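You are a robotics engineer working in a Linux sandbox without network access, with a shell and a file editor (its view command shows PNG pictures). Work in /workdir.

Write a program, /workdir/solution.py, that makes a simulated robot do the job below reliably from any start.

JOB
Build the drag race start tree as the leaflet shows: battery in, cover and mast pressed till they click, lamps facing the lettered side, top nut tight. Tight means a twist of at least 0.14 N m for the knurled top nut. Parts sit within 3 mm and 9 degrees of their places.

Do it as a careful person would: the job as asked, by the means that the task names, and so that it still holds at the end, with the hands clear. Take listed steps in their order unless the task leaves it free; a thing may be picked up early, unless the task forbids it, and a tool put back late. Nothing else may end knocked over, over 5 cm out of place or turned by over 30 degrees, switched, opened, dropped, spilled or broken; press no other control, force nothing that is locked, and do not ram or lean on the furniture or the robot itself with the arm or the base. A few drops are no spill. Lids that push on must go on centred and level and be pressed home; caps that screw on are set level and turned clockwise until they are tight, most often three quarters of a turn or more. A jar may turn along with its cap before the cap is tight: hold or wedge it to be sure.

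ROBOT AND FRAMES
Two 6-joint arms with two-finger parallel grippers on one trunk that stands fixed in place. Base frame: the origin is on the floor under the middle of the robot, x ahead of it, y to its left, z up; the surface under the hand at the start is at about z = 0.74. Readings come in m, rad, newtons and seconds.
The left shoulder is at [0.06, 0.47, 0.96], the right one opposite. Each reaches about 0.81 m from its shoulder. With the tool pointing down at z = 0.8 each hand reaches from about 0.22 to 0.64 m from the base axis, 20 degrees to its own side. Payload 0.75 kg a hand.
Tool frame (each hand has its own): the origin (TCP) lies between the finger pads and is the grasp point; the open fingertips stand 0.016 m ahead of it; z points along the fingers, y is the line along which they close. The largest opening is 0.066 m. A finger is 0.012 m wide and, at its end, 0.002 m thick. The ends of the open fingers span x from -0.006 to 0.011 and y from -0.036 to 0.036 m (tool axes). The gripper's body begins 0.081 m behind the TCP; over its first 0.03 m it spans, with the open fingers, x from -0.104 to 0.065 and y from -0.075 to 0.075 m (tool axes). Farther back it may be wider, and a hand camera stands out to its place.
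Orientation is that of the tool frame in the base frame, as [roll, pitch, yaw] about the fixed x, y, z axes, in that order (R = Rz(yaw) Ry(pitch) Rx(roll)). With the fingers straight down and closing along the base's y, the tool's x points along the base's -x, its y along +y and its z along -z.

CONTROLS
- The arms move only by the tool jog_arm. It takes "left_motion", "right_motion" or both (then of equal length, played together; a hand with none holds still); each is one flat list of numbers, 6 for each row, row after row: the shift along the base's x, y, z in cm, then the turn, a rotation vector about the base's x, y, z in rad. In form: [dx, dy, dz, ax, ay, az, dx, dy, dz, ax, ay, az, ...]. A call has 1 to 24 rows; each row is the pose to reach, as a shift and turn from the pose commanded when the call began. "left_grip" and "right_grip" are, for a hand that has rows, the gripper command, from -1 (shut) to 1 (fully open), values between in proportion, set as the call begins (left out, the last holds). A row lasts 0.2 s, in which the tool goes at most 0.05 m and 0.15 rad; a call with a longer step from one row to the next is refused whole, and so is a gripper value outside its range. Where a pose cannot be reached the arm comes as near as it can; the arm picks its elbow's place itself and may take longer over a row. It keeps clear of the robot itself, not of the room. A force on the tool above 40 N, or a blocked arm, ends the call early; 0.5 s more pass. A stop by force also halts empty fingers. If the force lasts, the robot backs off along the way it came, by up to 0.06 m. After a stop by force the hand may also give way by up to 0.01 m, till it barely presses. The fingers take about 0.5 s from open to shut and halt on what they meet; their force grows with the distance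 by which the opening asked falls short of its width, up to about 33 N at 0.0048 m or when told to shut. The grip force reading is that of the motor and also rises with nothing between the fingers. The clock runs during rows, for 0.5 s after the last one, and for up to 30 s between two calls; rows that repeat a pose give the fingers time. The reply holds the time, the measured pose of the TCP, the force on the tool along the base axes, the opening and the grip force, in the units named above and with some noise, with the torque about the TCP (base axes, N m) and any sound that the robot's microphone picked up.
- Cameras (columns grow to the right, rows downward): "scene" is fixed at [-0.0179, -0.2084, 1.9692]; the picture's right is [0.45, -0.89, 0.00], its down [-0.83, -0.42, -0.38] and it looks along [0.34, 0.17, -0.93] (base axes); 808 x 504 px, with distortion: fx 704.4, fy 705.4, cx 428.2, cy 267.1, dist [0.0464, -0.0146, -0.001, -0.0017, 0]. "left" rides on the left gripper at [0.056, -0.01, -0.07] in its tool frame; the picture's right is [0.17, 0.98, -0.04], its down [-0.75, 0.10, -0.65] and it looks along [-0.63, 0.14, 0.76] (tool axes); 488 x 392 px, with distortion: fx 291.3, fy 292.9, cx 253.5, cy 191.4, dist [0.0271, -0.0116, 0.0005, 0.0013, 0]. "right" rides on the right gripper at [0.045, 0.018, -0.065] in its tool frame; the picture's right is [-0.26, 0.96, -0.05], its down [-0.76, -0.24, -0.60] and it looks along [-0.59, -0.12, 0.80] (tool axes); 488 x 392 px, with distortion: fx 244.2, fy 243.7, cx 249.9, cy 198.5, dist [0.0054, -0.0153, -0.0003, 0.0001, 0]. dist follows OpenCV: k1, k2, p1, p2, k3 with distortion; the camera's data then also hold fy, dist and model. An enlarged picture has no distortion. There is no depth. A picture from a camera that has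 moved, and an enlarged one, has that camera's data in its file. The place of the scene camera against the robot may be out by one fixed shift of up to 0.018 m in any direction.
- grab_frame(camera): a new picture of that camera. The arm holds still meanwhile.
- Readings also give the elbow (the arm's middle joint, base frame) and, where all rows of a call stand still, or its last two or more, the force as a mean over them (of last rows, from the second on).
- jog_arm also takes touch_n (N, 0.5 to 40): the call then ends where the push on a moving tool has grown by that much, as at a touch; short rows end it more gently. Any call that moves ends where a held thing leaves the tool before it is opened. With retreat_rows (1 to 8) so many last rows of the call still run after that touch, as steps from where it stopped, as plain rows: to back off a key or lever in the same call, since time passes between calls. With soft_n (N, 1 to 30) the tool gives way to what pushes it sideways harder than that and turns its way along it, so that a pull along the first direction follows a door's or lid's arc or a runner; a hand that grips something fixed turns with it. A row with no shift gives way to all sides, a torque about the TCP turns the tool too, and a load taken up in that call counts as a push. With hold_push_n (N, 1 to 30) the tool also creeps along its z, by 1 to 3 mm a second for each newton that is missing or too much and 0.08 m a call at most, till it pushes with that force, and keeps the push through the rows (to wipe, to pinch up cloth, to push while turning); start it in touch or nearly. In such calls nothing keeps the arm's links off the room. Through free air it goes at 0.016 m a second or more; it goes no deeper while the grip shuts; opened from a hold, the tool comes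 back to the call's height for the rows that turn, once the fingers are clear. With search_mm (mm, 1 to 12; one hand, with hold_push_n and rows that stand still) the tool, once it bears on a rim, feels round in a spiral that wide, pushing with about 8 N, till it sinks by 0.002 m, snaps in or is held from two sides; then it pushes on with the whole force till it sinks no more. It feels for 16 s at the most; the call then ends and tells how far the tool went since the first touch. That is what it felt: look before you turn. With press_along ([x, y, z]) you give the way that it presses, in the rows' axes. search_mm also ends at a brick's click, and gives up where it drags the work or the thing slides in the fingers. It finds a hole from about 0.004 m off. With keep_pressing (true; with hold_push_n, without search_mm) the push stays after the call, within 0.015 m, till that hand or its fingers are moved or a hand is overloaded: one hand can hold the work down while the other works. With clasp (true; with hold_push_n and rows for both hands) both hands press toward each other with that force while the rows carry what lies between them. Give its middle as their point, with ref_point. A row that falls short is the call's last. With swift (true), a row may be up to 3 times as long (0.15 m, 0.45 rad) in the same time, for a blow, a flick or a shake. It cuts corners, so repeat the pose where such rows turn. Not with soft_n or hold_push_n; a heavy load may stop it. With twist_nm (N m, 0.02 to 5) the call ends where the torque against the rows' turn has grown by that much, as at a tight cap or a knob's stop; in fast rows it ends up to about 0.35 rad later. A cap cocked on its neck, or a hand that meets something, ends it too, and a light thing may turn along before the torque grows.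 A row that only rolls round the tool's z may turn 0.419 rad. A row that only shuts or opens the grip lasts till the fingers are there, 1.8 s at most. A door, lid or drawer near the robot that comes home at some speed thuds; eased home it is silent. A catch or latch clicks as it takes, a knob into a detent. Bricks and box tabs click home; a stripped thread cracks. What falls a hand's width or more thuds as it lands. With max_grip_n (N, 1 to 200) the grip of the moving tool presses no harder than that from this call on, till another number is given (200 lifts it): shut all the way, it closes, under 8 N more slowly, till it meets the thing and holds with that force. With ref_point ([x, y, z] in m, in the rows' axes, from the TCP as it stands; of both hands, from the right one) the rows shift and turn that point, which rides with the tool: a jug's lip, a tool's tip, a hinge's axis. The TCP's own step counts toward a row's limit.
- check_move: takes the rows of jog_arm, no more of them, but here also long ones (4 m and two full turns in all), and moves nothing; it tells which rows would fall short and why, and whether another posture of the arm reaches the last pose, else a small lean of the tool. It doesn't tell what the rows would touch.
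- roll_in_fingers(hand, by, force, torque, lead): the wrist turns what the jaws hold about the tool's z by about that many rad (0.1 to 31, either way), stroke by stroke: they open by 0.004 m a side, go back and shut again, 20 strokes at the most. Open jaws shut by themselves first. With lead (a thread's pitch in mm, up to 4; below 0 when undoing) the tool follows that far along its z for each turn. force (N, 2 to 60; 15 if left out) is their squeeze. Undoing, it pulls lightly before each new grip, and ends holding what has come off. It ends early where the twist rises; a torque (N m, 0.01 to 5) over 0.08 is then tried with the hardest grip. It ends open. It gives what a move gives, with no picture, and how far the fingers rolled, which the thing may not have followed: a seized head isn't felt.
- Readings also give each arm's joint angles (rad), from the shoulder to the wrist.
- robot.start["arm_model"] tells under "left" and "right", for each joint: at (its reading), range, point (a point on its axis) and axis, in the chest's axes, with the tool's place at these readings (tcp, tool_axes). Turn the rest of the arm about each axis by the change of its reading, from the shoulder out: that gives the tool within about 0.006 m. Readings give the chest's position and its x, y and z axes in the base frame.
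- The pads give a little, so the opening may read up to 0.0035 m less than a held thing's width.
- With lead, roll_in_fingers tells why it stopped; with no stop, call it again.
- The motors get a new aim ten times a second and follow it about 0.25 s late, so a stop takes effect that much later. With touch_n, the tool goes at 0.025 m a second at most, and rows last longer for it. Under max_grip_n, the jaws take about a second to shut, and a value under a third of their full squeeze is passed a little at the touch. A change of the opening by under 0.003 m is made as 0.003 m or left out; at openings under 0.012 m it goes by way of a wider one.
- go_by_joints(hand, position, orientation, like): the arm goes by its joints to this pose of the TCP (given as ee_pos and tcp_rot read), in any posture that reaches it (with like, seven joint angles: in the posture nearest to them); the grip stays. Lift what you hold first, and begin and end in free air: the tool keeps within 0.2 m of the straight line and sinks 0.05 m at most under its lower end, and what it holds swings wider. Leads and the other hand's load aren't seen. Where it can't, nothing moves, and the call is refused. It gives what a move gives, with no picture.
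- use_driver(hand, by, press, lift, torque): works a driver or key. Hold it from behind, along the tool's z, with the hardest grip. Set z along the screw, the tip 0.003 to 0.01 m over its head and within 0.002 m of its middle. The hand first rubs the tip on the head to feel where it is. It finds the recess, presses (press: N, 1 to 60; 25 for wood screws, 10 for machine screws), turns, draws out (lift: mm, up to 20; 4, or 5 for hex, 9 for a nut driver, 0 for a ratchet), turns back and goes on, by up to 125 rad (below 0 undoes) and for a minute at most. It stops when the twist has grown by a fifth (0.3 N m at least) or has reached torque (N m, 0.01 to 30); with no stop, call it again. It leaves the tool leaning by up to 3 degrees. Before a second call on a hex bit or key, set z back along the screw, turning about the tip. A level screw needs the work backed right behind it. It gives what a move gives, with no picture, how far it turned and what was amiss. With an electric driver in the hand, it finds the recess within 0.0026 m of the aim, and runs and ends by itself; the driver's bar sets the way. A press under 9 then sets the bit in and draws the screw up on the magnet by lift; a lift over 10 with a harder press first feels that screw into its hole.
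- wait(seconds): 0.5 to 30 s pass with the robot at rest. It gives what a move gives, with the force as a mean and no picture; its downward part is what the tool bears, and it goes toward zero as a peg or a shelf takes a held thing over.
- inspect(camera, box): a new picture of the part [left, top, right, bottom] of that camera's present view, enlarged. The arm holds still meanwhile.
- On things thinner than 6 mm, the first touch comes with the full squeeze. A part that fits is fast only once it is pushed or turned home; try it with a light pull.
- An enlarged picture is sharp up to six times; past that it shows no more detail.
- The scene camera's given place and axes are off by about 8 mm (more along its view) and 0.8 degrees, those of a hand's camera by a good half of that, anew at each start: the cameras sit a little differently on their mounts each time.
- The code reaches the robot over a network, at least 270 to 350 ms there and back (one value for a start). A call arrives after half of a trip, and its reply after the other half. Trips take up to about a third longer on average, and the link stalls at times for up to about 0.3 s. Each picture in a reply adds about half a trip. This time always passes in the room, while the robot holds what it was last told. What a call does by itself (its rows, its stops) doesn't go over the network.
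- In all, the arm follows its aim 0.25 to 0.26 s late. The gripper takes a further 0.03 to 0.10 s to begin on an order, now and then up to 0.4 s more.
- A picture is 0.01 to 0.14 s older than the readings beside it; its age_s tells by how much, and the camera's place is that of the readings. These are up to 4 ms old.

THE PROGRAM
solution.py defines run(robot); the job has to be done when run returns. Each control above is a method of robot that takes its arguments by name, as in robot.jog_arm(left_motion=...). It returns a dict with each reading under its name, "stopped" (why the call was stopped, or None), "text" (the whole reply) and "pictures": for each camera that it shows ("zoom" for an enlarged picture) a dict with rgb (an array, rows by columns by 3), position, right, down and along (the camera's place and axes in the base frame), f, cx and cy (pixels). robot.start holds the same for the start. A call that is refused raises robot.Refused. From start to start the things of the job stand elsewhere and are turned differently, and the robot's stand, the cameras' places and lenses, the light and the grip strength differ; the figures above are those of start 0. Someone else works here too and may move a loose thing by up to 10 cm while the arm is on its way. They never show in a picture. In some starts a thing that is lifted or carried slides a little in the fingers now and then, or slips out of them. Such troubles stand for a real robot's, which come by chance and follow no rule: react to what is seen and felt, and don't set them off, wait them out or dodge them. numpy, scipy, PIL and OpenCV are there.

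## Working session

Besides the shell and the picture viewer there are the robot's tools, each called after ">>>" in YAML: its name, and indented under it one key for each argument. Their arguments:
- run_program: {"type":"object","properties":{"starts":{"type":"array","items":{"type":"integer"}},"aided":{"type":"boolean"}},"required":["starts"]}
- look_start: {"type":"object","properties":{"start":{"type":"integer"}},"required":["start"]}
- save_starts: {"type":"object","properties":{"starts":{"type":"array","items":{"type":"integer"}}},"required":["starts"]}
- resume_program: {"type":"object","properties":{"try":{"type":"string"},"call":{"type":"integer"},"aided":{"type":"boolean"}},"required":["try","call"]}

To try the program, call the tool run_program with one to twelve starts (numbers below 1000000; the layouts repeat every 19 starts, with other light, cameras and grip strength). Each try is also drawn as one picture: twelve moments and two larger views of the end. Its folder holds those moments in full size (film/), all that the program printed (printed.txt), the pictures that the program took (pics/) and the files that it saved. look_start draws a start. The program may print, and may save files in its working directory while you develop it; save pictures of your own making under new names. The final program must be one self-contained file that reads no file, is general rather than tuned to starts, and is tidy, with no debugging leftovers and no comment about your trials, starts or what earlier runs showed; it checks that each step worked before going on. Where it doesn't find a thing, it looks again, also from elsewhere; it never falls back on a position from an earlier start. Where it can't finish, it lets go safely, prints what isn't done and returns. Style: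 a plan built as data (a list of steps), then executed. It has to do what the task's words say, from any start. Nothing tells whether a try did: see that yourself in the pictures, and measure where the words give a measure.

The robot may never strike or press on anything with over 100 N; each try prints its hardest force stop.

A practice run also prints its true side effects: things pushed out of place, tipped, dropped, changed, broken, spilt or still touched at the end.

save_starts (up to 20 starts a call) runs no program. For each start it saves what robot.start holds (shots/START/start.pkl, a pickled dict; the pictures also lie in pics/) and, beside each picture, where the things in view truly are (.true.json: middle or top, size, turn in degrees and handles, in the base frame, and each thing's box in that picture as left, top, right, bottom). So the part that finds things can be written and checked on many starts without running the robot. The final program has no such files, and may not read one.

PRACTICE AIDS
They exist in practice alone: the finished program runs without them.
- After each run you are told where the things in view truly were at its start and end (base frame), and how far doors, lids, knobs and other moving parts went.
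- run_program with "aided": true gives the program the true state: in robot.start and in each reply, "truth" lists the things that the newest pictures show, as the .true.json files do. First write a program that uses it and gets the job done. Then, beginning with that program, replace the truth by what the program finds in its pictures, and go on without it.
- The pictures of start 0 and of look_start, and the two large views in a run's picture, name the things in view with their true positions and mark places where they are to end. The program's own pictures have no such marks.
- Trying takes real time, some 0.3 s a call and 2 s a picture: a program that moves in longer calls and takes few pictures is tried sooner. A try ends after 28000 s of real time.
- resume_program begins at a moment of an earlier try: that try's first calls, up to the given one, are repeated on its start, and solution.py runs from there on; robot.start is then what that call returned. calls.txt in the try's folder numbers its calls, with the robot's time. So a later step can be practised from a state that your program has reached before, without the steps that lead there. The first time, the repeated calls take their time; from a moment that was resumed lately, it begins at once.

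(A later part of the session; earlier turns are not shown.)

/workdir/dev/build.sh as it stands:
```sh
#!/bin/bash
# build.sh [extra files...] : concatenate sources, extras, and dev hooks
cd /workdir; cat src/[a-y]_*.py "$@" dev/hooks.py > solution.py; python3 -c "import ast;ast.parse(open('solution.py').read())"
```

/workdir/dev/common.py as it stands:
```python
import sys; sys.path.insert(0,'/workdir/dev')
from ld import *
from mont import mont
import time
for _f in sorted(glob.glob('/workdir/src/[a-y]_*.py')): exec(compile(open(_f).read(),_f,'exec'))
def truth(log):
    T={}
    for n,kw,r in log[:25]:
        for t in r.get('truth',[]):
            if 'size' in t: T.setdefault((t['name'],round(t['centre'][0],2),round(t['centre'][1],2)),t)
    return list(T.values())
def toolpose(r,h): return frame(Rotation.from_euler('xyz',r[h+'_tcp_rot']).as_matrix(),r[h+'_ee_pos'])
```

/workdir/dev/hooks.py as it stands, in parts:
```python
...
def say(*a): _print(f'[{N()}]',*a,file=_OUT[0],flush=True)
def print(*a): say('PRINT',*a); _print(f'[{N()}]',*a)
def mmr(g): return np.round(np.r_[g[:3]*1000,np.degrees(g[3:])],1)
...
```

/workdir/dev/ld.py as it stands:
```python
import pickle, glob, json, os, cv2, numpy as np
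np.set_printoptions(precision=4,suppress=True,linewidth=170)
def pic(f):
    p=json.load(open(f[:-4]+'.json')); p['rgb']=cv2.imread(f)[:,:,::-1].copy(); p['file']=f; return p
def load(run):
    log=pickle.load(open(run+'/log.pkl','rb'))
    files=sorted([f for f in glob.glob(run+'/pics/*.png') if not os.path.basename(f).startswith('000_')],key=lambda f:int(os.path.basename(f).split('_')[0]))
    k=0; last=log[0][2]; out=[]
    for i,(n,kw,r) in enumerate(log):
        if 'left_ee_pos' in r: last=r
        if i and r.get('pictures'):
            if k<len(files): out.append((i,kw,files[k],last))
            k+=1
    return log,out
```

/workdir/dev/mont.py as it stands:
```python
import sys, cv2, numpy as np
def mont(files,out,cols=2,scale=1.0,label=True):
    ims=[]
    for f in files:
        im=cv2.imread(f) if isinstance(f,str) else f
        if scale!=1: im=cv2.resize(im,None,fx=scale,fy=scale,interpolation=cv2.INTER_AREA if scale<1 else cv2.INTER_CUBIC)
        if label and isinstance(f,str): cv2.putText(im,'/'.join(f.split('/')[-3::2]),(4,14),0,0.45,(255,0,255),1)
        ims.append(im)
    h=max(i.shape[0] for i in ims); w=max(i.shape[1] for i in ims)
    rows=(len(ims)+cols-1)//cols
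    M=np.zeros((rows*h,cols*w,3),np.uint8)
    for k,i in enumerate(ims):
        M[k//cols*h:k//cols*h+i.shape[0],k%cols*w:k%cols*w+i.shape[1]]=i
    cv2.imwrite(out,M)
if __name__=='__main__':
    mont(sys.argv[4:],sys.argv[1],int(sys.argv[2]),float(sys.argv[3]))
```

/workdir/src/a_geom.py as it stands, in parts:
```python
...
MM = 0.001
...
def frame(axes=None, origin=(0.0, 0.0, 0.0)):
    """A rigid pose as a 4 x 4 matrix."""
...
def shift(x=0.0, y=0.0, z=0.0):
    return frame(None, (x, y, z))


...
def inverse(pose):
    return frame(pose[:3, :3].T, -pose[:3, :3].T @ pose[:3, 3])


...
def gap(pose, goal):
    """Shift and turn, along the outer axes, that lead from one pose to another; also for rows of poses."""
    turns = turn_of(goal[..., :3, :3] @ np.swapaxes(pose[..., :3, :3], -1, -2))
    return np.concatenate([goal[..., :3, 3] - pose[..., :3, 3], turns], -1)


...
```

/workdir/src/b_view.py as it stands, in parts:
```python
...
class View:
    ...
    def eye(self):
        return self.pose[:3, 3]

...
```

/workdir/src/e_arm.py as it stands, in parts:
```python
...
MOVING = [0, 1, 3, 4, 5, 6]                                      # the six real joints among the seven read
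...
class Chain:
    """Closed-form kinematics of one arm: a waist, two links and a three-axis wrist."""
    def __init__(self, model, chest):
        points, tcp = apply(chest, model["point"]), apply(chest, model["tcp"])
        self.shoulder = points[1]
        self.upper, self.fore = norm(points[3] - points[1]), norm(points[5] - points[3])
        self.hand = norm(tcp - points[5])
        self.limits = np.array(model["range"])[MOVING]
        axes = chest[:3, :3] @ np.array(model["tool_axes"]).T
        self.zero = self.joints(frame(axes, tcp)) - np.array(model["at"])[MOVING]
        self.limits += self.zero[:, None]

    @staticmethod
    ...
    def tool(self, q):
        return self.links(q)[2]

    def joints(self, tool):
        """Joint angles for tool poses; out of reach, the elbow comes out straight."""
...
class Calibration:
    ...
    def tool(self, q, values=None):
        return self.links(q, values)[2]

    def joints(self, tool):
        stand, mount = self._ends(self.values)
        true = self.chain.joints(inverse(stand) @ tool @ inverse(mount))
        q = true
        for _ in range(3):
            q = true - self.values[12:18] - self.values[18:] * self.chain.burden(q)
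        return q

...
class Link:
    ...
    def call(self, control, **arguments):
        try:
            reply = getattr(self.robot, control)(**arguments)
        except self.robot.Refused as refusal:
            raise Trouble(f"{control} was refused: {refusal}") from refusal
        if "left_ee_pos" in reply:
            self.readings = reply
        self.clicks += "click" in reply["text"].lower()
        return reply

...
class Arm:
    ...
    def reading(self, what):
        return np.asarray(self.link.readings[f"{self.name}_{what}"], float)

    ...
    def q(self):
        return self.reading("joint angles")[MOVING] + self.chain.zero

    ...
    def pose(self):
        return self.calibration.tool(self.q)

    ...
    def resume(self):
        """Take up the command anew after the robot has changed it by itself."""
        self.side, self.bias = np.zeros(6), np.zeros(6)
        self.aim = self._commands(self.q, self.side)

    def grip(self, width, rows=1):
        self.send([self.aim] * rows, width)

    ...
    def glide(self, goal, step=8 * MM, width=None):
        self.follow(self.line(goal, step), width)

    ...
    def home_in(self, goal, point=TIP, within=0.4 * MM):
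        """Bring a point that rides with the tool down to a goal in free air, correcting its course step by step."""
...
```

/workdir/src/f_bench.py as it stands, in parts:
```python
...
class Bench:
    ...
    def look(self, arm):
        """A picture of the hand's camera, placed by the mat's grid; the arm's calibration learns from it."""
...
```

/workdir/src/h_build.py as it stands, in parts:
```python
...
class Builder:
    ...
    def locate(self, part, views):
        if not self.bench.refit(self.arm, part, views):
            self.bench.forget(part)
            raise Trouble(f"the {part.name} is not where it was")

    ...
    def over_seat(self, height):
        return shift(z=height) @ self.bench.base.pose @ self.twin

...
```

```bash
cd /workdir; cut -c1-150 runs/012_start1/trace.txt | sed 's/  */ /g' | head -150
```

```text
[0] ===== find the parts t=0
[15] cand red pod 0.96/312 0.93/319 0.92/320 0.89/331 0.91/312 0.90/314
[15] cand red pod 0.96/312 0.93/319 0.92/320 0.89/331 0.92/312 0.90/314
[15] cand base 0.90/521
[15] cand cover 0.85/359
[15] cand mast holder 0.95/140 0.76/153 0.56/143
[15] cand battery 0.85/188
[15] cand nut 0.75/58
[15] find: missing [] scale 1.003
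[19] !jog_arm: None | left hand out of reach, approached as far as the arm can: row 2 (row 2: the arm would meet the robot's body; short by 0.017 m
[23] mount left 0.81/232 [ 0.7 3.1 -7.1 0.6 0.1 -0.5]
[25] !jog_arm: None | left hand out of reach, approached as far as the arm can: row 2 (row 2: the arm would meet the robot's body; short by 0.017 m
[26] !jog_arm: None | left hand out of reach, approached as far as the arm can: row 1 (row 1: the arm would meet the robot's body; short by 0.025 m
[31] !jog_arm: None | left hand out of reach, approached as far as the arm can: row 20 (row 20: the arm would meet the robot's body; short by 0.007
[32] !jog_arm: None | left hand out of reach, approached as far as the arm can: row 1 (row 1: the arm would meet the robot's body; short by 0.042 m
[38] mount right 0.91/232 [-4.4 -0.1 -4.8 -0.1 -0.1 0.8]
[39] learn [ 0.4 -21.1 -6.8 -1.4 -0.9 -1.2] unc 27.7
[41] learn [ 2.7 1.8 -1. -0. 0.7 -0.1] unc 2.5
[44] learn [-0.4 -2. 1.6 0.9 0.3 -0. ] unc 3.8
[44] ===== bring the base within reach t=100
[44] ===== lay the battery in its bay t=100
[44] PICK battery right w26 tilt15 cost3.9
[46] learn [-1.2 -2. -0.3 0.3 0.1 0.1] unc 4.2
[46] refit battery True 0.89/188 [-0.1 -0.2 -0. 0. 0. -0.2]
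[49] home_in 2 calls [ 0.41 1.09 -0.8 ]
[52] home_in 3 calls [ 0.3 0.37 -0.46]
[54] picked w 25.2
[58] learn [0.6 0.8 1.3 0.2 0.4 0. ] unc 2.0
[59] held battery 0.85/291 [-1.5 -0.1 0.2 -0. -0.3 -0.2]
[59] refit base True 0.81/319 [ 0.1 -0.2 -0. -0. -0. 0. ]
[59] mouth 0.85/250 [-0. -0. -0.]
[70] home_in 10 calls [ 0.7 -0.35 2.37]
[71] slide [ 0.4 1.5 1.7 0.6 -0.9 -0.2] F [ 0.9 -0.3 11.3] w 25.2
[72] press 0 [ 0. 1.2 1.7 0.5 -0.8 -0.1] F [-8.2 -5.6 0.8] w 25.2
[76] learn [ 0.2 -0.6 -0.4 -0.1 -0. -0. ] unc 0.9
[77] refit base True 0.62/981 [-0. 0.5 0. 0. -0. 0.2]
[77] SEAT battery 0.79/376 0.41/377 [ 0.5 -0.2 0.8 -0.2 -1.2 -0.4]
[77] ===== press the cover on till it clicks t=173
[77] PICK cover right w39 tilt0 cost1.2
[80] learn [ 0.3 1.2 -0.5 -0.2 0.1 0. ] unc 1.2
[80] refit cover True 0.91/321 [ 0.1 -0. -0. -0. 0. 0.1]
[83] home_in 2 calls [ 0.44 -1.13 0.24]
[86] home_in 3 calls [0.38 0.28 0.46]
[88] picked w 38.2
[91] learn [ 0.8 0.5 -0.3 0.2 0.2 -0.1] unc 0.8
[92] held cover 0.91/594 [ 1. -0.2 0.2 0.1 0.6 0.4]
[92] refit base True 0.88/237 [-0.1 -0.2 -0. 0. 0. -0. ]
[92] mouth 0.76/57 [ 0. 0.1 -0. ]
[97] home_in 4 calls [-0.1 0.29 1.01]
[98] slide [ 0.9 0.5 4.4 0.5 -0. -0. ] F [ 2.2 1.6 14.4] w 38.2
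[99] WIGGLE [ 1. 0.6 4.8 -0. 0.5 -0.1] F [7.7 5.9 0.4] w 38.2
[100] WIGGLE [ 2.2 1.1 4.6 -0. 0.5 -0.1] F [ 7.3 4.8 -2.5] w 38.2
[101] WIGGLE [ 2.2 1.6 4.4 -0. 0.7 0. ] F [ 8.2 5.7 -2.6] w 38.2
[102] press 0 [ 2. 1.5 4.4 -0.1 0.7 0. ] F [-3.1 -2.7 -1. ] w 38.2
[103] slide [ 1.6 1.2 15.1 -0.8 1.5 0. ] F [ 2.9 1.7 -5.8] w 38.2
[103] PRINT press the cover on till it clicks: the cover did not go in
[105] learn [-0.1 -0.4 -0.4 -0.1 0. 0.1] unc 0.6
[106] held cover 0.93/594 [ 0.1 -0. -0. 0. 0.2 -0. ]
[106] refit base True 0.88/228 [-0.1 -0.1 -0. 0. 0. -0. ]
[106] mouth 0.78/58 [ 0. 0.2 -0. ]
[111] home_in 4 calls [ 0.27 -0.26 0.68]
[112] slide [ 2.9 1.4 4.6 0.4 -0.4 0.6] F [ 3.6 2.2 12.9] w 38.2
[113] WIGGLE [ 3.8 2.1 5.9 -0.1 0.4 0.6] F [1.9 1.8 0.2] w 38.2
[114] WIGGLE [ 3.4 2.3 5.7 -0.2 0.5 0.7] F [ 6.1 4.1 -3.6] w 38.2
[115] WIGGLE [ 3.8 1.6 5.2 -0.2 0.6 0.5] F [ 5. 3.7 -2.7] w 38.2
[116] press 0 [ 3.8 1.6 5.2 -0.2 0.6 0.5] F [-0.9 0. -0.4] w 38.2
[117] slide [ 3.4 1. 14.3 -1. 1.4 0.6] F [ 0.8 1.5 -5.7] w 38.2
[117] PRINT press the cover on till it clicks: the cover did not go in
[119] learn [-0.3 0.2 -0. -0. 0. 0. ] unc 0.6
[120] held cover 0.95/594 [-0. 0. -0. -0.1 -0.1 -0. ]
[120] refit base True 0.88/227 [ 0. -0.2 -0. 0. 0. -0. ]
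[120] mouth 0.80/57 [ 0. 0.2 -0. ]
[126] home_in 5 calls [ 0.04 -0.26 -0.69]
[127] slide [ 1.1 1.3 4.2 1.2 -0.8 -0.3] F [ 0.9 0.9 15. ] w 38.2
[128] WIGGLE [ 2.6 2.9 5.4 0.9 -0.5 -0.4] F [4.2 3.2 0.5] w 38.2
[129] WIGGLE [ 2.4 2.8 6.3 0.4 0.1 -0.4] F [-10.3 -8.9 0.6] w 38.2
[130] WIGGLE [ 3.3 2.9 5. 0.6 -0.2 -0.4] F [10.5 5.3 -3.5] w 38.2
[131] press 0 [ 3. 2.6 5.5 0.5 -0.1 -0.4] F [-5. -3.9 0.1] w 38.2
[132] slide [ 2.6 2.3 14.3 -0.3 0.8 -0.4] F [-0.1 0.9 -5.7] w 38.2
[132] PRINT press the cover on till it clicks: the cover did not go in
[134] learn [ 0. 0. 0.1 0. -0. 0. ] unc 0.6
[135] held cover 0.95/594 [-0.1 0. -0. -0.1 -0.2 0. ]
[135] refit base True 0.89/228 [-0. -0.2 -0. 0. -0. 0. ]
[135] mouth 0.80/58 [ 0. 0.1 -0. ]
[141] home_in 5 calls [ 0.08 0.37 -0.52]
[142] slide [ 2.8 2.5 4.4 1.4 -1.3 0.7] F [ 1.7 2.5 11.5] w 38.2
[143] WIGGLE [ 3.4 3.1 6.1 0.6 -0.5 0.6] F [ 4.4 1.4 -0.7] w 38.2
[144] WIGGLE [ 4.3 2.6 7.7 0.3 -0.2 0.5] F [-7.3 -6.7 -1.6] w 38.2
[145] WIGGLE [ 4. 2.3 6.2 0.4 -0.1 0.5] F [ 3. 1.5 -3.2] w 38.2
[146] press 0 [ 4.3 2.7 6.7 0.4 -0.1 0.5] F [-7.6 -5.3 0. ] w 38.2
[147] slide [ 4.3 2.7 17.1 -0.3 0.6 0.5] F [-0.1 0.4 -6.5] w 38.2
[147] PRINT press the cover on till it clicks: the cover did not go in
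[149] learn [ 0.3 0.4 0.9 0. -0.1 -0.1] unc 0.6
[150] held cover 0.95/594 [-0.3 0. 0. -0.2 -0.9 -0.1]
[150] refit base True 0.88/230 [ 0. -0.1 -0. 0. 0. -0. ]
[150] mouth 0.78/57 [ 0. 0.2 -0. ]
[160] home_in 9 calls [-0.51 -0.1 0.91]
[161] slide [ 0.2 0.1 1.3 1.5 -1. 0.2] F [-0.7 0.4 9. ] w 38.2
[162] !jog_arm: None | heard: snap
[162] press 10 [ 0. -0.3 -0.5 1.5 -1. 0.3] F [8. 7.1 9.8] w 38.2
[163] press 18 [ 0.4 -0. -0.4 1.6 -1.1 0.3] F [-0.4 1. 16.7] w 38.2
[164] press 25 [ 0.4 -0. -0.4 1.6 -1.1 0.3] F [12.1 9. 23.1] w 38.2
[165] press 31 [ 0.4 -0. -0.4 1.6 -1.1 0.3] F [ 6.2 5.6 25.4] w 38.2
[166] press 0 [ 0.4 -0. -0.4 1.6 -1.1 0.3] F [ 6.2 4.7 -0.8] w 38.2
[170] learn [ 0.4 -0.8 -1. -0. 0.1 -0. ] unc 0.6
[171] refit base True 0.89/887 [ 0.2 -0.6 -0. -0. -0. 0.3]
[171] SEAT cover 0.98/618 0.42/646 [ 0. 0.1 -0. 0.2 -0.1 0.1]
[171] ===== press the mast in till it clicks t=361
[171] PICK mast right w12 tilt0 cost0.8
[175] learn [1.3 0.4 0.7 0. 0.2 0.1] unc 0.9
[175] refit mast True 0.76/244 [ 0.6 -0.1 -0. -0. 0. -0.2]
[179] home_in 3 calls [-0.31 0.04 -0.42]
[184] home_in 5 calls [ 0.02 -0.22 0.85]
[186] picked w 10.9
[188] learn [ 0.7 0.1 -0.4 -0. 0.1 0. ] unc 0.6
[189] held mast 0.71/341 [-1.6 1.1 -0.3 -0.7 -1.9 -0.2]
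[189] refit base True 0.90/534 [-0.2 0.2 -0. 0. -0. -0.4]
[189] mouth 0.93/206 [0. 0. 0.]
[201] home_in 11 calls [ 0. -0.39 2.23]
[202] slide [-0.6 0.9 11.6 0.6 -0.9 -0. ] F [-0.3 0.1 3.6] w 10.9
[203] slide [-0.4 1.1 3.8 0.5 -0.8 -0. ] F [-0.2 0.3 3.3] w 10.9
[204] slide [ 0.6 1.4 1.4 0.6 -1. 0.1] F [ 1.2 -0.5 11.2] w 10.9
[205] press 10 [ 0.7 1.5 1.1 0.7 -1.1 0.1] F [ 1.7 0.4 13.4] w 10.9
[206] !jog_arm: None | heard: snap
[206] press 18 [ 0.4 1.5 -0. 0.9 -1. -0.1] F [-0.9 -0.3 18.1] w 10.9
[207] press 25 [ 0.1 1.2 -0.9 0.8 -0.9 -0.1] F [ 5.7 2.8 23.9] w 10.9
[208] press 31 [ 0.9 1.2 -0.9 0.8 -1. -0. ] F [ 5.8 2.3 29.5] w 10.9
[209] press 0 [ 0.4 1.5 -0. 0.9 -1. -0.1] F [-1.3 -0.8 0.3] w 10.9
[213] learn [-0.1 -0.4 0.3 0. 0.1 -0.1] unc 0.6
[214] refit base True 0.79/1264 [ 0. -0.1 -0. 0. 0. 0. ]
[214] SEAT mast 0.81/490 0.74/496 [-0.5 -0.5 -0.3 -0.3 0.3 -0.4]
[214] ===== slide on lamp pod 1 (red) t=443
[214] PICK red pod right w22 tilt15 cost3.2
[216] learn [-0.2 2.1 0.2 -0.1 -0.2 0. ] unc 1.1
[216] refit red pod True 0.94/336 0.80/310 [ 0.3 -0. -0. -0. -0. 0.1]
[219] home_in 2 calls [0.87 0.14 0.11]
[223] home_in 4 calls [0.79 0.03 0.74]
[225] picked w 21.1
[228] learn [-0.3 -0.5 0.2 -0.2 0.2 -0.1] unc 0.8
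[229] held red pod 0.96/518 [ 0.2 -0.2 0.5 -0.2 -0.4 -0. ]
[229] refit base True 0.61/291 [ 0.8 -0.3 -0. 0. 0. -1.1]
[229] mouth 0.56/156 [ 0.1 -0.1 -0. ]
[242] home_in 12 calls [1.48 0.79 3.85]
[243] slide [ -1.6 -0.9 129.2 -0. 0.2 0.1] F [5.2 3.8 0.6] w 21.1
[244] slide [ -1.2 -0.5 123.3 0.2 -0. 0.3] F [4.4 2.3 1. ] w 21.1
[245] slide [ -0.3 -0.3 116.8 0.5 -0.4 0.5] F [0.7 1. 3.9] w 21.1
[246] slide [-0.1 -0.1 47.2 0.5 -0.2 0.8] F [0.1 0.8 4.1] w 21.1
[247] press 0 [-0.1 -0.2 46.7 0.4 -0.2 0.7] F [-1. -0.2 -0.6] w 21.1
[251] learn [ 0.1 0.3 -0.3 0. 0. 0. ] unc 0.6
[252] refit base True 0.71/945 [-0.4 0.3 -0. 0. 0. 0.1]
```

```bash
cd /workdir && cut -c1-130 runs/012_start1/trace.txt | sed 's/  */ /g' | tail -n +151 | grep -v "learn\|picked\|press 0" | awk '/slide \[/{n++; if(n>16 && n<22 || n>22)print; next} {print}' | head -120; grep "out of reach" runs/012_start1/trace.txt | head -2
```

```text
[252] SEAT red pod 0.94/414 0.94/414 [-0.3 -0.1 -0.7 0. 0.2 0.6]
[252] ===== slide on lamp pod 2 (green) t=518
[252] PICK green pod right w22 tilt0 cost1.2
[257] refit green pod True 0.92/313 0.84/307 [ 0.3 0. -0. 0. -0. -0.1]
[261] home_in 3 calls [-0.36 -0.34 0.53]
[263] home_in 2 calls [-0. 0.05 -0.45]
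[269] held green pod 0.90/517 [-0.2 -0.1 0.6 -0.2 -0.2 -0.1]
[269] refit base True 0.85/1140 [-0.5 0.3 -0. -0. 0. 1.1]
[269] mouth 0.65/160 [0.4 0.2 0. ]
[276] home_in 6 calls [-0.46 0.35 0.69]
[286] refit base True 0.74/1416 [-0.2 0.1 -0. 0. 0. -0. ]
[286] SEAT green pod 0.93/389 0.92/389 [-0.2 0.2 -0.4 0.1 0.5 0.2]
[286] ===== slide on lamp pod 3 (amber) t=594
[286] PICK amber pod right w22 tilt15 cost3.7
[289] refit amber pod True 0.95/317 0.81/307 [ 0.1 0.1 -0. -0. 0. -0. ]
[293] home_in 3 calls [-0.47 -0.1 -0.94]
[298] home_in 5 calls [-0.4 -0.31 -0.56]
[304] held amber pod 0.97/527 [-0.5 -0.4 0.4 0.6 0.1 -0.2]
[304] refit base True 0.72/389 [ 1. -0.7 -0. 0. 0. -1.3]
[304] mouth 0.58/157 [-0.1 -0.2 -0. ]
[309] home_in 4 calls [-0.03 0.08 -0.36]
[319] refit base True 0.75/1039 [-0.6 -0.2 -0. -0. -0. 0.6]
[319] SEAT amber pod 0.88/457 0.66/498 [ 0. -0.2 -0.5 -0.2 -0.1 0.1]
[319] ===== slide on lamp pod 4 (amber) t=663
[319] PICK amber pod right w22 tilt0 cost1.2
[321] refit amber pod True 0.82/313 0.75/338 [ 0.1 0.1 -0. -0. -0. 0. ]
[323] home_in 1 calls [-0.51 0.83 -0.73]
[326] home_in 3 calls [-0.79 -0.02 -0.53]
[332] held amber pod 0.87/520 [-0.8 -0.1 0.7 -0.3 -0.3 0.1]
[332] refit base True 0.74/1040 [-0.3 0.7 -0. -0. 0. 0.9]
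[332] mouth 0.70/160 [0.1 0.1 0. ]
[345] home_in 12 calls [1.43 0.18 3.63]
[355] refit base True 0.62/1761 [-0.1 0.2 -0. -0. 0. -0.4]
[355] SEAT amber pod 0.92/429 0.92/430 [ 0.7 0.2 -0.9 0.3 -0.8 -1.4]
[355] ===== slide on lamp pod 5 (amber) t=733
[355] PICK amber pod right w22 tilt0 cost1.7
[358] refit amber pod True 0.92/319 0.80/311 [-0.1 0.3 -0. -0. 0. -0.1]
[361] home_in 2 calls [-0.7 0.44 -0.4 ]
[364] home_in 3 calls [-0.58 0.68 0.56]
[370] held amber pod 0.93/521 [-0.7 -0.2 0.5 0.1 -0.7 0. ]
[370] refit base True 0.69/788 [ 0.8 -0.7 -0. -0. -0. -1.5]
[370] mouth 0.63/160 [ 0.2 0.1 -0. ]
[382] home_in 11 calls [-0.32 0.77 2.58]
[392] refit base True 0.65/1572 [ 0.2 0.1 -0. 0. 0. 0.1]
[392] SEAT amber pod 0.91/541 0.80/553 [-0.1 -0.3 -1.1 -0.3 -0.2 -0.1]
[392] ===== slide on lamp pod 6 (white) t=804
[392] PICK white pod right w22 tilt0 cost1.5
[397] refit white pod True 0.93/305 0.84/313 [ 0.1 -0. -0. -0. -0. 0. ]
[400] home_in 2 calls [ 0.11 0.79 -0.56]
[402] home_in 2 calls [-0.26 0.12 -0.77]
[410] held white pod 0.91/526 [-0.7 -0.2 0.4 0. 0.2 0. ]
[410] refit base True 0.73/865 [-0.4 -0.1 -0. 0. 0. 0.1]
[410] mouth 0.65/162 [ 0.2 -0.1 0. ]
[419] home_in 8 calls [ 0.14 -0.07 3.38]
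[420] slide [ 1.1 1.1 26.8 0.2 -0.5 -0.1] F [-0.3 -0.2 2.1] w 21.1
[421] slide [ 1.3 1.4 18.6 0.2 -0.4 -0.1] F [-1.7 -0.8 3.3] w 21.1
[422] slide [ 1.8 1.5 17.8 0.3 -0.6 0. ] F [ 2.6 1. 15.7] w 21.1
[423] WIGGLE [ 2.4 2. 19.2 -0.2 0. -0.1] F [7.9 3. 4.1] w 21.1
[424] WIGGLE [ 2.7 2.2 19.4 -0.4 0.2 -0. ] F [ 6.9 3.3 -0.4] w 21.1
[425] WIGGLE [ 3.8 2. 21. -0.4 0.2 -0.1] F [ 7.4 2.7 -0.2] w 21.1
[427] slide [ 1.9 1.4 46.2 -1.1 1. -0.2] F [ 2.5 0.2 -5.3] w 21.1
[427] PRINT slide on lamp pod 6 (white): the white pod did not go in
[430] held white pod 0.91/531 [-0.1 -0.1 0.1 0.3 -0.1 -0. ]
[430] refit base True 0.66/869 [ 0.3 0.3 -0. 0. 0. -0.3]
[430] mouth 0.66/160 [ 0.2 0.1 -0. ]
[437] home_in 6 calls [-0.52 0.17 -0.46]
[438] slide [ 0.8 0.1 25.1 0.4 -0.6 0.4] F [0.6 1.1 3.9] w 21.1
[440] slide [ 2.1 0.1 17.3 0.2 -0.4 0.4] F [ 1.7 2.5 12.4] w 21.1
[441] WIGGLE [ 3.1 -0.9 19. 0. 0. 0.3] F [2.1 2. 1.8] w 21.1
[442] WIGGLE [ 3.6 -0.8 20.1 -0. 0.2 0.5] F [ 8.8 5. -1.1] w 21.1
[443] WIGGLE [ 4. -0.5 20.2 -0.1 0.3 0.4] F [ 8.4 5.5 -0.9] w 21.1
[445] slide [ 3.5 -1. 45. -0.7 1. 0.2] F [ 1.4 0.3 -5.3] w 21.1
[445] PRINT slide on lamp pod 6 (white): the white pod did not go in
[448] held white pod 0.91/532 [-0. 0. -0. -0.1 -0. 0. ]
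[448] refit base True 0.69/942 [-0.4 -0.2 -0. 0. 0. 0.3]
[448] mouth 0.68/160 [ 0.1 -0. -0. ]
[453] home_in 4 calls [-0.04 -0.28 -0.28]
[454] slide [ 0.1 0.4 24.4 0.2 -0.6 -0.1] F [ 0.5 -0.6 3.6] w 21.1
[455] slide [ 1. 1.2 18.7 0.3 -0.7 -0. ] F [0.2 0.2 5.2] w 21.1
[456] slide [ 0.6 0.3 16.9 -0.1 -0.2 -0.1] F [ 0.5 -0.3 10.3] w 21.1
[457] WIGGLE [ 1.3 0.8 17.3 -0.3 0. -0. ] F [7.3 3. 2.4] w 21.1
[458] WIGGLE [ 0.5 0.2 16.9 -0.5 0.2 0.1] F [ 4.7 1.2 -0.8] w 21.1
[459] WIGGLE [-0.5 -0. 14.8 -0.6 0.5 0.1] F [10.5 5.6 0.6] w 21.1
[460] slide [-0.6 -0. -0.6 0.2 -0.4 0.1] F [0.2 0.1 6. ] w 21.1
[466] refit base True 0.62/1575 [ 0.3 0.3 -0. 0. 0. 0.4]
[466] SEAT white pod 0.92/653 0.91/653 [-0.3 -0.3 -1.2 -0.1 0.5 -0.1]
[466] ===== screw the top nut tight t=978
[466] PICK nut right w26 tilt0 cost1.1
[469] refit nut True 0.96/51 [-0.1 0.1 0. 0. -0. 4.5]
[472] home_in 2 calls [1.15 0.1 0.5 ]
[479] home_in 7 calls [-1.19 0.06 2.13]
[484] held nut 0.91/90 [-0.4 -0.3 1.1 0.4 -2.2 0. ]
[484] refit base True 0.54/1078 [ 0.2 0.1 -0. -0. 0. 0.2]
[484] mouth 0.82/619 [ 0.1 0. -0. ]
[488] home_in 3 calls [-0.08 -0.26 -0.94]
[488] PRINT END real 1033 s cpu 55 s pics 81
[19]    !jog_arm: None | left hand out of reach, approached as far as the arm can: row 2 (row 2: the arm would meet the robot's body; short by 0.017 m and 0.052 rad)
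[25]    !jog_arm: None | left hand out of reach, approached as far as the arm can: row 2 (row 2: the arm would meet the robot's body; short by 0.017 m and 0.035 rad)
```

View /workdir/runs/012_start1/film.png

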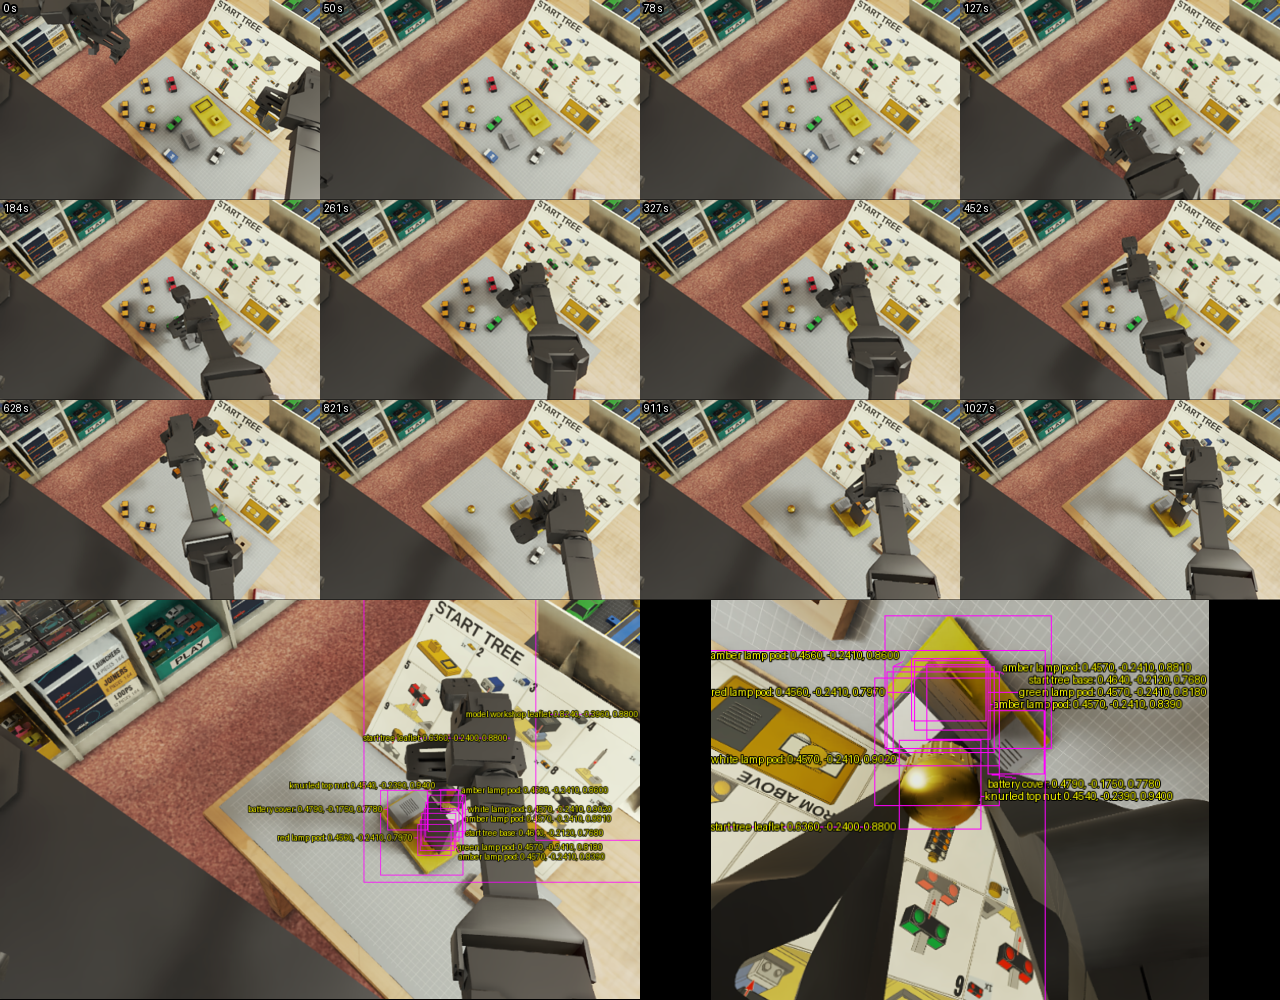

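```bash
cd /workdir && cat > dev/t20.py <<'E'
exec(open('dev/common.py').read())
np.set_printoptions(formatter={'float':lambda x:'%5.1f'%x})
d=sys.argv[1]; log=pickle.load(open(d+'/log.pkl','rb')); S=pickle.load(open(d+'/states.pkl','rb')); s=pickle.load(open(d+'/start.pkl','rb')); n0=min(S)
ch=Chain(s['arm_model']['right'],shift(*s['chest position']))
def Q(i):
    i-=n0
    while 'right_joint angles' not in log[i][2]: i-=1
    return np.array(log[i][2]['right_joint angles'])[MOVING]+ch.zero
for rg in sys.argv[2:]:
    a,b=map(int,rg.split('-')); print('q',Q(a)*10)
    for i in range(a,b+1):
        if i not in S: continue
        A,B=S[i-1][5]['aim'],S[i][5]['aim']
        print(i,len(log[i-n0][1].get('right_motion',[]))//6,'dcmd',((B-A)*1e3)[[0,1,2,4]],'dq',((Q(i)-Q(i-1))*1e3)[[0,1,2,3,4]],'lead',((B-Q(i))*1e3)[[0,1,2,4]],'dp',gap(ch.tool(Q(i-1)),ch.tool(Q(i)))[:3]*1e3)
E
python3 dev/t20.py runs/012_start1 60-71 107-112 230-242 334-345
```

```text
q [  5.3  10.4   9.2   2.2  13.3 -23.3]
60 16 dcmd [-79.7  95.7 -187.5  79.2] dq [-79.0  99.0 -178.0 -26.0  66.0] lead [ -6.9 -14.5 -14.2  15.3] dp [ 50.0 -19.7  -5.0]
61 3 dcmd [  7.4 -14.2  26.3 -13.4] dq [  0.0   0.0  17.0   0.0  -5.0] lead [  0.4 -28.7  -4.8   6.9] dp [ -3.7  -2.2  -4.4]
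62 3 dcmd [  0.9  21.4 -22.9   1.2] dq [  0.0   0.0  -2.0   0.0  -2.0] lead [  1.3  -7.2 -25.7  10.1] dp [  0.9   0.5   0.4]
63 3 dcmd [  0.9  10.0  -8.0  -2.2] dq [  0.0   7.0  -6.0   0.0  -2.0] lead [  2.3  -4.3 -27.6   9.9] dp [  1.0   0.6  -2.2]
64 2 dcmd [  1.3  -6.0  22.4 -16.2] dq [  0.0   2.0   3.0   0.0 -15.0] lead [  3.6 -12.3  -8.2   8.7] dp [  1.6   0.7  -2.2]
65 3 dcmd [  1.3 -12.9   4.7   7.7] dq [  0.0  -2.0   5.0   0.0   5.0] lead [  4.9 -23.3  -8.5  11.4] dp [ -2.0  -1.1  -0.1]
66 2 dcmd [  1.3  19.0 -13.0  -6.1] dq [  2.0   2.0   0.0   2.0  -7.0] lead [  4.2  -6.3 -21.5  12.4] dp [  0.2   1.6  -1.2]
67 2 dcmd [ -7.8 -13.8  16.7  -1.1] dq [  0.0   0.0   5.0   0.0  -2.0] lead [ -3.6 -20.1  -9.8  13.2] dp [ -1.0  -0.6  -1.3]
68 2 dcmd [ -1.4  14.4 -13.3  -0.8] dq [  0.0   0.0   2.0   0.0   0.0] lead [ -5.0  -5.7 -25.1  12.4] dp [ -0.5  -0.3  -0.5]
69 2 dcmd [ -1.4   4.2  -2.0  -1.8] dq [  0.0   0.0  -2.0   0.0   0.0] lead [ -6.4  -1.5 -25.1  10.7] dp [  0.5   0.3   0.5]
70 2 dcmd [ -1.4   0.6  -1.2   0.9] dq [  0.0   0.0   0.0   0.0   0.0] lead [ -7.8  -0.9 -26.3  11.5] dp [  0.0   0.0   0.0]
71 5 dcmd [  7.3   1.6  35.5 -37.6] dq [  0.0   0.0   9.0   2.0 -21.0] lead [ -0.5   0.7   0.2  -5.1] dp [  1.1   0.8  -2.8]
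q [  6.1   9.2  11.0   0.3  11.2 -22.0]
107 3 dcmd [  0.3  23.1 -18.0   6.4] dq [  2.0   2.0 -15.0  12.0  10.0] lead [  2.5 -12.5 -16.4  10.1] dp [  0.4   4.2   3.1]
108 4 dcmd [ -8.4  -7.1  26.8 -19.4] dq [  0.0   0.0  12.0   0.0 -12.0] lead [ -5.9 -19.6  -1.6   2.8] dp [ -1.3  -0.9  -3.2]
109 5 dcmd [ -2.1  11.6  13.8 -25.4] dq [  0.0   0.0  21.0   2.0 -30.0] lead [ -8.0  -8.0  -8.8   7.4] dp [ -1.0  -0.4  -5.6]
110 2 dcmd [ -2.7  11.5 -27.9  16.5] dq [ -4.0  12.0 -14.0   0.0  14.0] lead [ -6.7  -8.5 -22.7   9.9] dp [  1.2  -1.6  -2.4]
111 2 dcmd [  7.6   3.7  -5.7   1.7] dq [  2.0   6.0  -7.0   0.0   2.0] lead [ -1.1 -10.8 -21.4   9.6] dp [  0.2   1.4  -1.2]
112 6 dcmd [ -0.2  10.2  27.9 -38.0] dq [ -2.0   3.0   0.0  -2.0 -16.0] lead [  0.7  -3.6   6.5 -12.4] dp [  3.1   0.4  -1.6]
q [  5.8   7.1   9.7  -1.2  16.7  25.2]
230 12 dcmd [ 46.4 128.7 -199.3  79.3] dq [ 33.0 107.0 -190.0  14.0  81.0] lead [  8.7  -9.4 -21.3  11.1] dp [ 16.6  31.1   4.2]
231 4 dcmd [  6.2  -3.7  17.9 -13.4] dq [  9.0   5.0   5.0   2.0 -12.0] lead [  5.9 -18.1  -8.4   9.7] dp [ -1.3   4.5  -4.1]
232 3 dcmd [ -9.3  -3.1   9.2  -7.2] dq [  0.0   0.0  13.0   0.0  -9.0] lead [ -3.4 -21.2 -12.2  11.5] dp [ -1.0  -0.7  -3.7]
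233 2 dcmd [ -3.0   2.7   2.8  -5.9] dq [  0.0   0.0   3.0   0.0  -5.0] lead [ -6.5 -18.4 -12.3  10.6] dp [  0.2   0.1  -1.0]
234 2 dcmd [ -3.0   1.1   2.1  -3.6] dq [ -2.0   0.0   0.0   0.0  -4.0] lead [ -7.5 -17.3 -10.2  11.0] dp [  1.1  -0.4  -0.2]
235 2 dcmd [ -1.0  -1.7   7.1  -5.5] dq [  0.0   0.0   7.0   0.0  -2.0] lead [ -8.4 -19.0 -10.1   7.5] dp [ -1.0  -0.7  -1.9]
236 2 dcmd [ -1.0  12.1 -16.3   4.1] dq [ -3.0   0.0   0.0   0.0  -1.0] lead [ -6.4  -6.9 -26.3  12.6] dp [  0.9  -1.1  -0.0]
237 2 dcmd [  8.3   3.0  -4.1   2.0] dq [  0.0   5.0 -10.0   0.0   3.0] lead [  1.8  -8.9 -20.4  11.6] dp [  1.5   1.0   0.4]
238 2 dcmd [  2.0 -12.4  18.9  -6.3] dq [  0.0   0.0   1.0   0.0   0.0] lead [  3.8 -21.3  -2.5   5.3] dp [ -0.2  -0.1  -0.3]
239 2 dcmd [  1.9  -3.4   5.2  -1.6] dq [  0.0   0.0   7.0   0.0  -3.0] lead [  5.7 -24.7  -4.3   6.7] dp [ -0.9  -0.6  -1.9]
240 2 dcmd [  2.0  13.9 -13.3  -0.3] dq [  0.0   0.0   0.0   0.0   0.0] lead [  7.7 -10.8 -17.6   6.4] dp [  0.0   0.0   0.0]
241 2 dcmd [  2.0   0.9  -0.2  -0.4] dq [  3.0   0.0   0.0   0.0  -4.0] lead [  6.7  -9.9 -17.8  10.0] dp [ -0.0   1.6  -0.2]
242 2 dcmd [ -7.3 -16.4  16.8  -1.2] dq [  0.0   0.0   9.0   0.0   0.0] lead [ -0.6 -26.4 -10.0   8.7] dp [ -1.8  -1.2  -2.3]
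q [  5.3   5.5  12.1   0.1  13.7  -7.0]
334 3 dcmd [ -3.7  -1.5  12.1 -10.5] dq [ -3.0  -4.0  13.0   0.0 -11.0] lead [ -9.4 -37.1  -0.7  -0.9] dp [ -0.3  -1.8  -2.0]
335 4 dcmd [ -0.8   5.3  18.5 -23.8] dq [  0.0   0.0  23.0   0.0 -28.0] lead [-10.2 -31.8  -5.2   3.3] dp [ -0.3  -0.2  -6.7]
336 2 dcmd [ -0.7   2.3   2.4  -4.7] dq [  0.0   0.0   0.0   0.0   0.0] lead [-11.0 -29.5  -2.8  -1.3] dp [  0.0   0.0   0.0]
337 2 dcmd [ -0.7   2.3   2.4  -4.7] dq [  0.0   0.0   0.0   0.0  -5.0] lead [-11.7 -27.3  -0.4  -1.0] dp [  0.9   0.5   0.0]
338 2 dcmd [ -0.7  -2.0   5.0  -3.0] dq [  0.0   0.0   4.0   2.0  -4.0] lead [-12.4 -29.2   0.7  -0.0] dp [ -0.4   0.2  -1.2]
339 2 dcmd [ -1.7  -1.6   2.4  -0.8] dq [ -4.0   0.0   7.0   0.0  -3.0] lead [-10.1 -30.8  -4.0   2.2] dp [ -0.2  -2.2  -2.1]
340 2 dcmd [  8.7  16.0 -15.1  -1.2] dq [  0.0   0.0  -2.0   0.0   0.0] lead [ -1.4 -14.7 -17.0   1.0] dp [  0.5   0.3   0.6]
341 2 dcmd [  2.2   0.6  -1.0   0.3] dq [  0.0   0.0  -2.0   0.0   0.0] lead [  0.8 -14.1 -16.0   1.3] dp [  0.5   0.3   0.6]
342 2 dcmd [  2.3 -13.1  16.7  -3.7] dq [  0.0   0.0   2.0   0.0  -4.0] lead [  3.1 -27.2  -1.3   1.7] dp [  0.2   0.1  -0.6]
343 2 dcmd [  2.2  -2.0   3.0  -1.1] dq [  0.0   0.0   0.0   0.0   0.0] lead [  5.3 -29.2   1.7   0.6] dp [  0.0   0.0   0.0]
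344 2 dcmd [  2.2  -1.9   2.9  -1.0] dq [  2.0   0.0   5.0   0.0   0.0] lead [  5.5 -31.1  -0.4  -0.5] dp [ -1.6   0.1  -1.5]
345 2 dcmd [  0.3  16.6 -13.1  -3.5] dq [  2.0   0.0   2.0   0.0  -1.0] lead [  3.8 -14.5 -15.5  -3.0] dp [ -0.8   0.6  -0.6]
```

```bash
cd /workdir && python3 - <<'E'
p='src/e_arm.py'; s=open(p).read()
s=s.replace('''        self.limits = np.array(model["range"])[MOVING]
        axes = chest[:3, :3] @ np.array(model["tool_axes"]).T
        self.zero = self.joints(frame(axes, tcp)) - np.array(model["at"])[MOVING]
        self.limits += self.zero[:, None]
''','''        q = self.joints(frame(np.array(model["tool_axes"]).T, tcp))
        axes = gap(self.tool(q), self.tool(q + 0.01 * np.eye(6)))[:, 3:]
        self.signs = np.sign((axes * np.array(model["axis"])[MOVING]).sum(1))
        self.zero = q - self.signs * np.array(model["at"])[MOVING]
        self.limits = np.sort([self.angles(ends) for ends in np.array(model["range"]).T], axis=0).T

    def angles(self, readings):
        return self.signs * readings[MOVING] + self.zero
''')
s=s.replace('self.reading("joint angles")[MOVING] + self.chain.zero','self.chain.angles(self.reading("joint angles"))')
s=s.replace('''"click" in reply["text"].lower()''','''any(sound in reply["text"].partition("heard")[2] for sound in ("snap", "click"))''')
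open(p,'w').write(s)
E
cat > dev/e1.py <<'E'
RESUME=('012_start1',97)
def experiment(b,plan):
    arm=b.arm; part=b.bench.held; foot=arm.load[:3,3]
    st=lambda t:say(t,mmr(gap(b.over_seat(0),arm.pose@arm.load)),'F',arm.reading('ft_force'),'t %.0f'%b.link.readings['time'])
    for off in ((1.5,0),(0,1.5),(-1.5,0),(0,-1.5)):
        arm.glide(shift(*np.array(off)*MM)@b.over_seat(0.016)@inverse(arm.load),4*MM); st('up')
        arm.glide(shift(*np.array(off)*MM)@b.over_seat(0.012)@inverse(arm.load),4*MM)
        arm.home_in((shift(*np.array(off)*MM)@b.over_seat(0.007))[:3,3],foot,0.8*MM); st('ready')
        b.link.call('jog_arm',right_motion=[0]*12,hold_push_n=4,search_mm=4); st('searched')
        arm.grip(0,3); st('rest')
        arm.resume()
        if b.link.clicks: break
    v=b.bench.look(arm); b.locate(b.bench.base,[v])
E
dev/build.sh dev/e1.py
cat > /tmp/a.py <<'E'
import pickle,numpy as np
np.set_printoptions(formatter={'float':lambda x:'%3.0f'%x},linewidth=200)
D=pickle.load(open('/workdir/runs/010_start10/dbg.pkl','rb'))['id']
for k in 'ABCEF':
    print(k)
    for j in (3,4,5): print('  ',D[k][:,1,j])
E
python3 /tmp/a.py
```

```text
A
   [ -3  -3  -3  -3  -3  -3  -4  -4  -4  -4  -4  -4  -4  -4  -5  -4  -5  -5  -5  -5  -6  -5  -6  -5]
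   [ 22  22  22  23  23  23  22  24  26  23  22  21  22  22  24  20  23  21  23  23  25  21  24  21]
   [ -2   0   0   0   0  -1   0   0   0   0   0   0   0   0   0   0   0   0   0  -1   0   0   0   0]
B
   [ -3  -3  -3  -3  -1  -2  -2  -2  -2  -2  -2  -5  -5  -5  -3  -4  -6  -7  -7  -1  -5  -5  -3  -3]
   [ 25  28  23  25  27  23  26  28  25  26  31  27  27  30  22  28  29  26  30  31  29  31  26  30]
   [  1   5   1   5   1   4   2   3  -1   2   6   0   3   6   2   6  -0   3   7   3   8   5  -0   2]
C
   [ -3  -0   0  -5  -2  -5  -4  -3  -2  -4  -5  -2  -4  -4  -0  -4  -5  -7  -3  -6  -2  -3  -3  -3]
   [ 25  25  30  25  20  22  28  26  22  25  29  27  30  27  22  26  23  28  22  29  32  31  28  31]
   [ -2   3   5   4   6   6   4   9   3   5   5   6   5   1   3   5   6   4   6   7   5   6   5   9]
E
   [ -0  -0   2   2  -0   2   3  -0  -0  -0  -0   2   2  -0  -0   2   2  -0  -0  -0  -0  -0  -0  -0]
   [ 28  26  27  26  26  29  27  31  29  27  24  27  26  29  27  27  26  33  33  33  31  29  27  26]
   [ -5  -7  -4  -3  -1  -0  -6  -2  -4  -5  -5  -3  -4  -1   1  -1  -0  -2  -2  -2  -5  -5  -9  -4]
F
   [ -3  -1  -1  -0  -0  -0  -2  -2  -2  -2  -2  -5  -5  -7  -7  -4]
   [ 23  22  26  20  25  26  28  26  30  25  29  26  28  25  27  30]
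   [  7   1   6  -0   1   5   0   2   4   1   5   0   5  -0   5   0]
```

>>> resume_program:
  try: "012_start1"
  call: 97

```text
start 1: the program crashed; ended at 224 s after 5 calls; force stops 0; side effects: tree cover is still touched; picture: runs/013_start1/film.png
truly, at the start (base frame, m): start tree base middle [0.464, -0.212, 0.768], turned 68.0 degrees; block battery middle [0.264, -0.178, 0.758], turned 173.0 degrees; red lamp pod middle [0.488, -0.027, 0.759], turned -131.0 degrees; green lamp pod middle [0.364, -0.122, 0.759], turned 171.0 degrees; amber lamp pod middle [0.426, 0.048, 0.759], turned -131.0 degrees; amber lamp pod middle [0.307, 0.054, 0.759], turned -141.0 degrees; amber lamp pod middle [0.3, -0.055, 0.759], turned -66.0 degrees; white lamp pod middle [0.353, -0.307, 0.759], turned -1.0 degrees; battery cover middle [0.348, -0.202, 0.76], turned -29.0 degrees; square mast middle [0.429, -0.354, 0.833], turned -100.0 degrees; knurled top nut middle [0.364, -0.024, 0.759], turned 11.0 degrees; boxed car middle [0.328, -0.501, 0.762], turned -68.0 degrees; start tree leaflet middle [0.636, -0.24, 0.88], turned -99.0 degrees; flat teal box left side middle [0.346, -0.666, 0.749], turned to 0.0 degrees (shut 90.0, open 0.0); flat teal box left back ear middle [0.435, -0.682, 0.749], turned to 0.0 degrees (shut 90.0, open 0.0); flat teal box left lid wing middle [0.521, -0.706, 0.749], turned to 0.0 degrees (shut 90.0, open 0.0)
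truly, at the end (base frame, m): start tree base middle [0.464, -0.212, 0.768], turned 68.0 degrees; red lamp pod middle [0.488, -0.027, 0.759], turned -131.0 degrees; green lamp pod middle [0.364, -0.122, 0.759], turned 171.0 degrees; amber lamp pod middle [0.426, 0.048, 0.759], turned -131.0 degrees; amber lamp pod middle [0.307, 0.054, 0.759], turned -141.0 degrees; amber lamp pod middle [0.3, -0.055, 0.759], turned -66.0 degrees; white lamp pod middle [0.353, -0.307, 0.759], turned -1.0 degrees; battery cover middle [0.48, -0.174, 0.786], turned 69.0 degrees; square mast middle [0.429, -0.354, 0.833], turned -100.0 degrees; knurled top nut middle [0.364, -0.024, 0.759], turned 11.0 degrees; start tree leaflet middle [0.636, -0.24, 0.88], turned -99.0 degrees; boxed car middle [0.328, -0.501, 0.762], turned -68.0 degrees; model workshop leaflet middle [0.824, -0.396, 0.88], turned 80.0 degrees
truly, parts that move: flat teal box left side turns from 90 (shut) to 0 (open) degrees: 0 at the start, 0 to 0 on the way, 0 at the end; flat teal box left back ear turns from 90 (shut) to 0 (open) degrees: 0 at the start, 0 to 0 on the way, 0 at the end; flat teal box left lid wing turns from 90 (shut) to 0 (open) degrees: 0 at the start, 0 to 0 on the way, 0 at the end; flat teal box back wall turns from 90 (shut) to 0 (open) degrees: -0 at the start, -0 to -0 on the way, -0 at the end
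[102] END real 8 s cpu 1 s pics 0
Traceback (most recent call last):
  File "solution.py", line 2032, in run
    experiment(b,plan)
    ~~~~~~~~~~^^^^^^^^
  File "solution.py", line 1919, in experiment
    arm.home_in((shift(*np.array(off)*MM)@b.over_seat(0.007))[:3,3],foot,0.8*MM); st('ready')
    ~~~~~~~~~~~^^^^^^^^^^^^^^^^^^^^^^^^^^^^^^^^^^^^^^^^^^^^^^^^^^^^^^^^^^^^^^^^^
  File "solution.py", line 1986, in f
    if after: after(self,r,c,*a,**k)
              ~~~~~^^^^^^^^^^^^^^^^^
TypeError: _ha() takes from 4 to 5 positional arguments but 6 were given
```

```bash
cd /workdir && d=$(ls -dt runs/* | head -1); echo $d; sed 's/  */ /g' $d/trace.txt; sed -n '96,99p' runs/012_start1/calls.txt | cut -c1-200
```

```text
runs/013_start1
[98] up [ 2.1 -2.9 12.5 -0.7 0. -0.2] F [10.8 7.4 -4.2] t 218
[102] Traceback (most recent call last):
 File "solution.py", line 2032, in run
 experiment(b,plan)
 ~~~~~~~~~~^^^^^^^^
 File "solution.py", line 1919, in experiment
 arm.home_in((shift(*np.array(off)*MM)@b.over_seat(0.007))[:3,3],foot,0.8*MM); st('ready')
 ~~~~~~~~~~~^^^^^^^^^^^^^^^^^^^^^^^^^^^^^^^^^^^^^^^^^^^^^^^^^^^^^^^^^^^^^^^^^
 File "solution.py", line 1986, in f
 if after: after(self,r,c,*a,**k)
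 ~~~~~^^^^^^^^^^^^^^^^^
TypeError: _ha() takes from 4 to 5 positional arguments but 6 were given

[102] PRINT END real 8 s cpu 1 s pics 0
96 214.4 s jog_arm
97 215.7 s jog_arm
98 217.8 s jog_arm
99 220.9 s jog_arm
```

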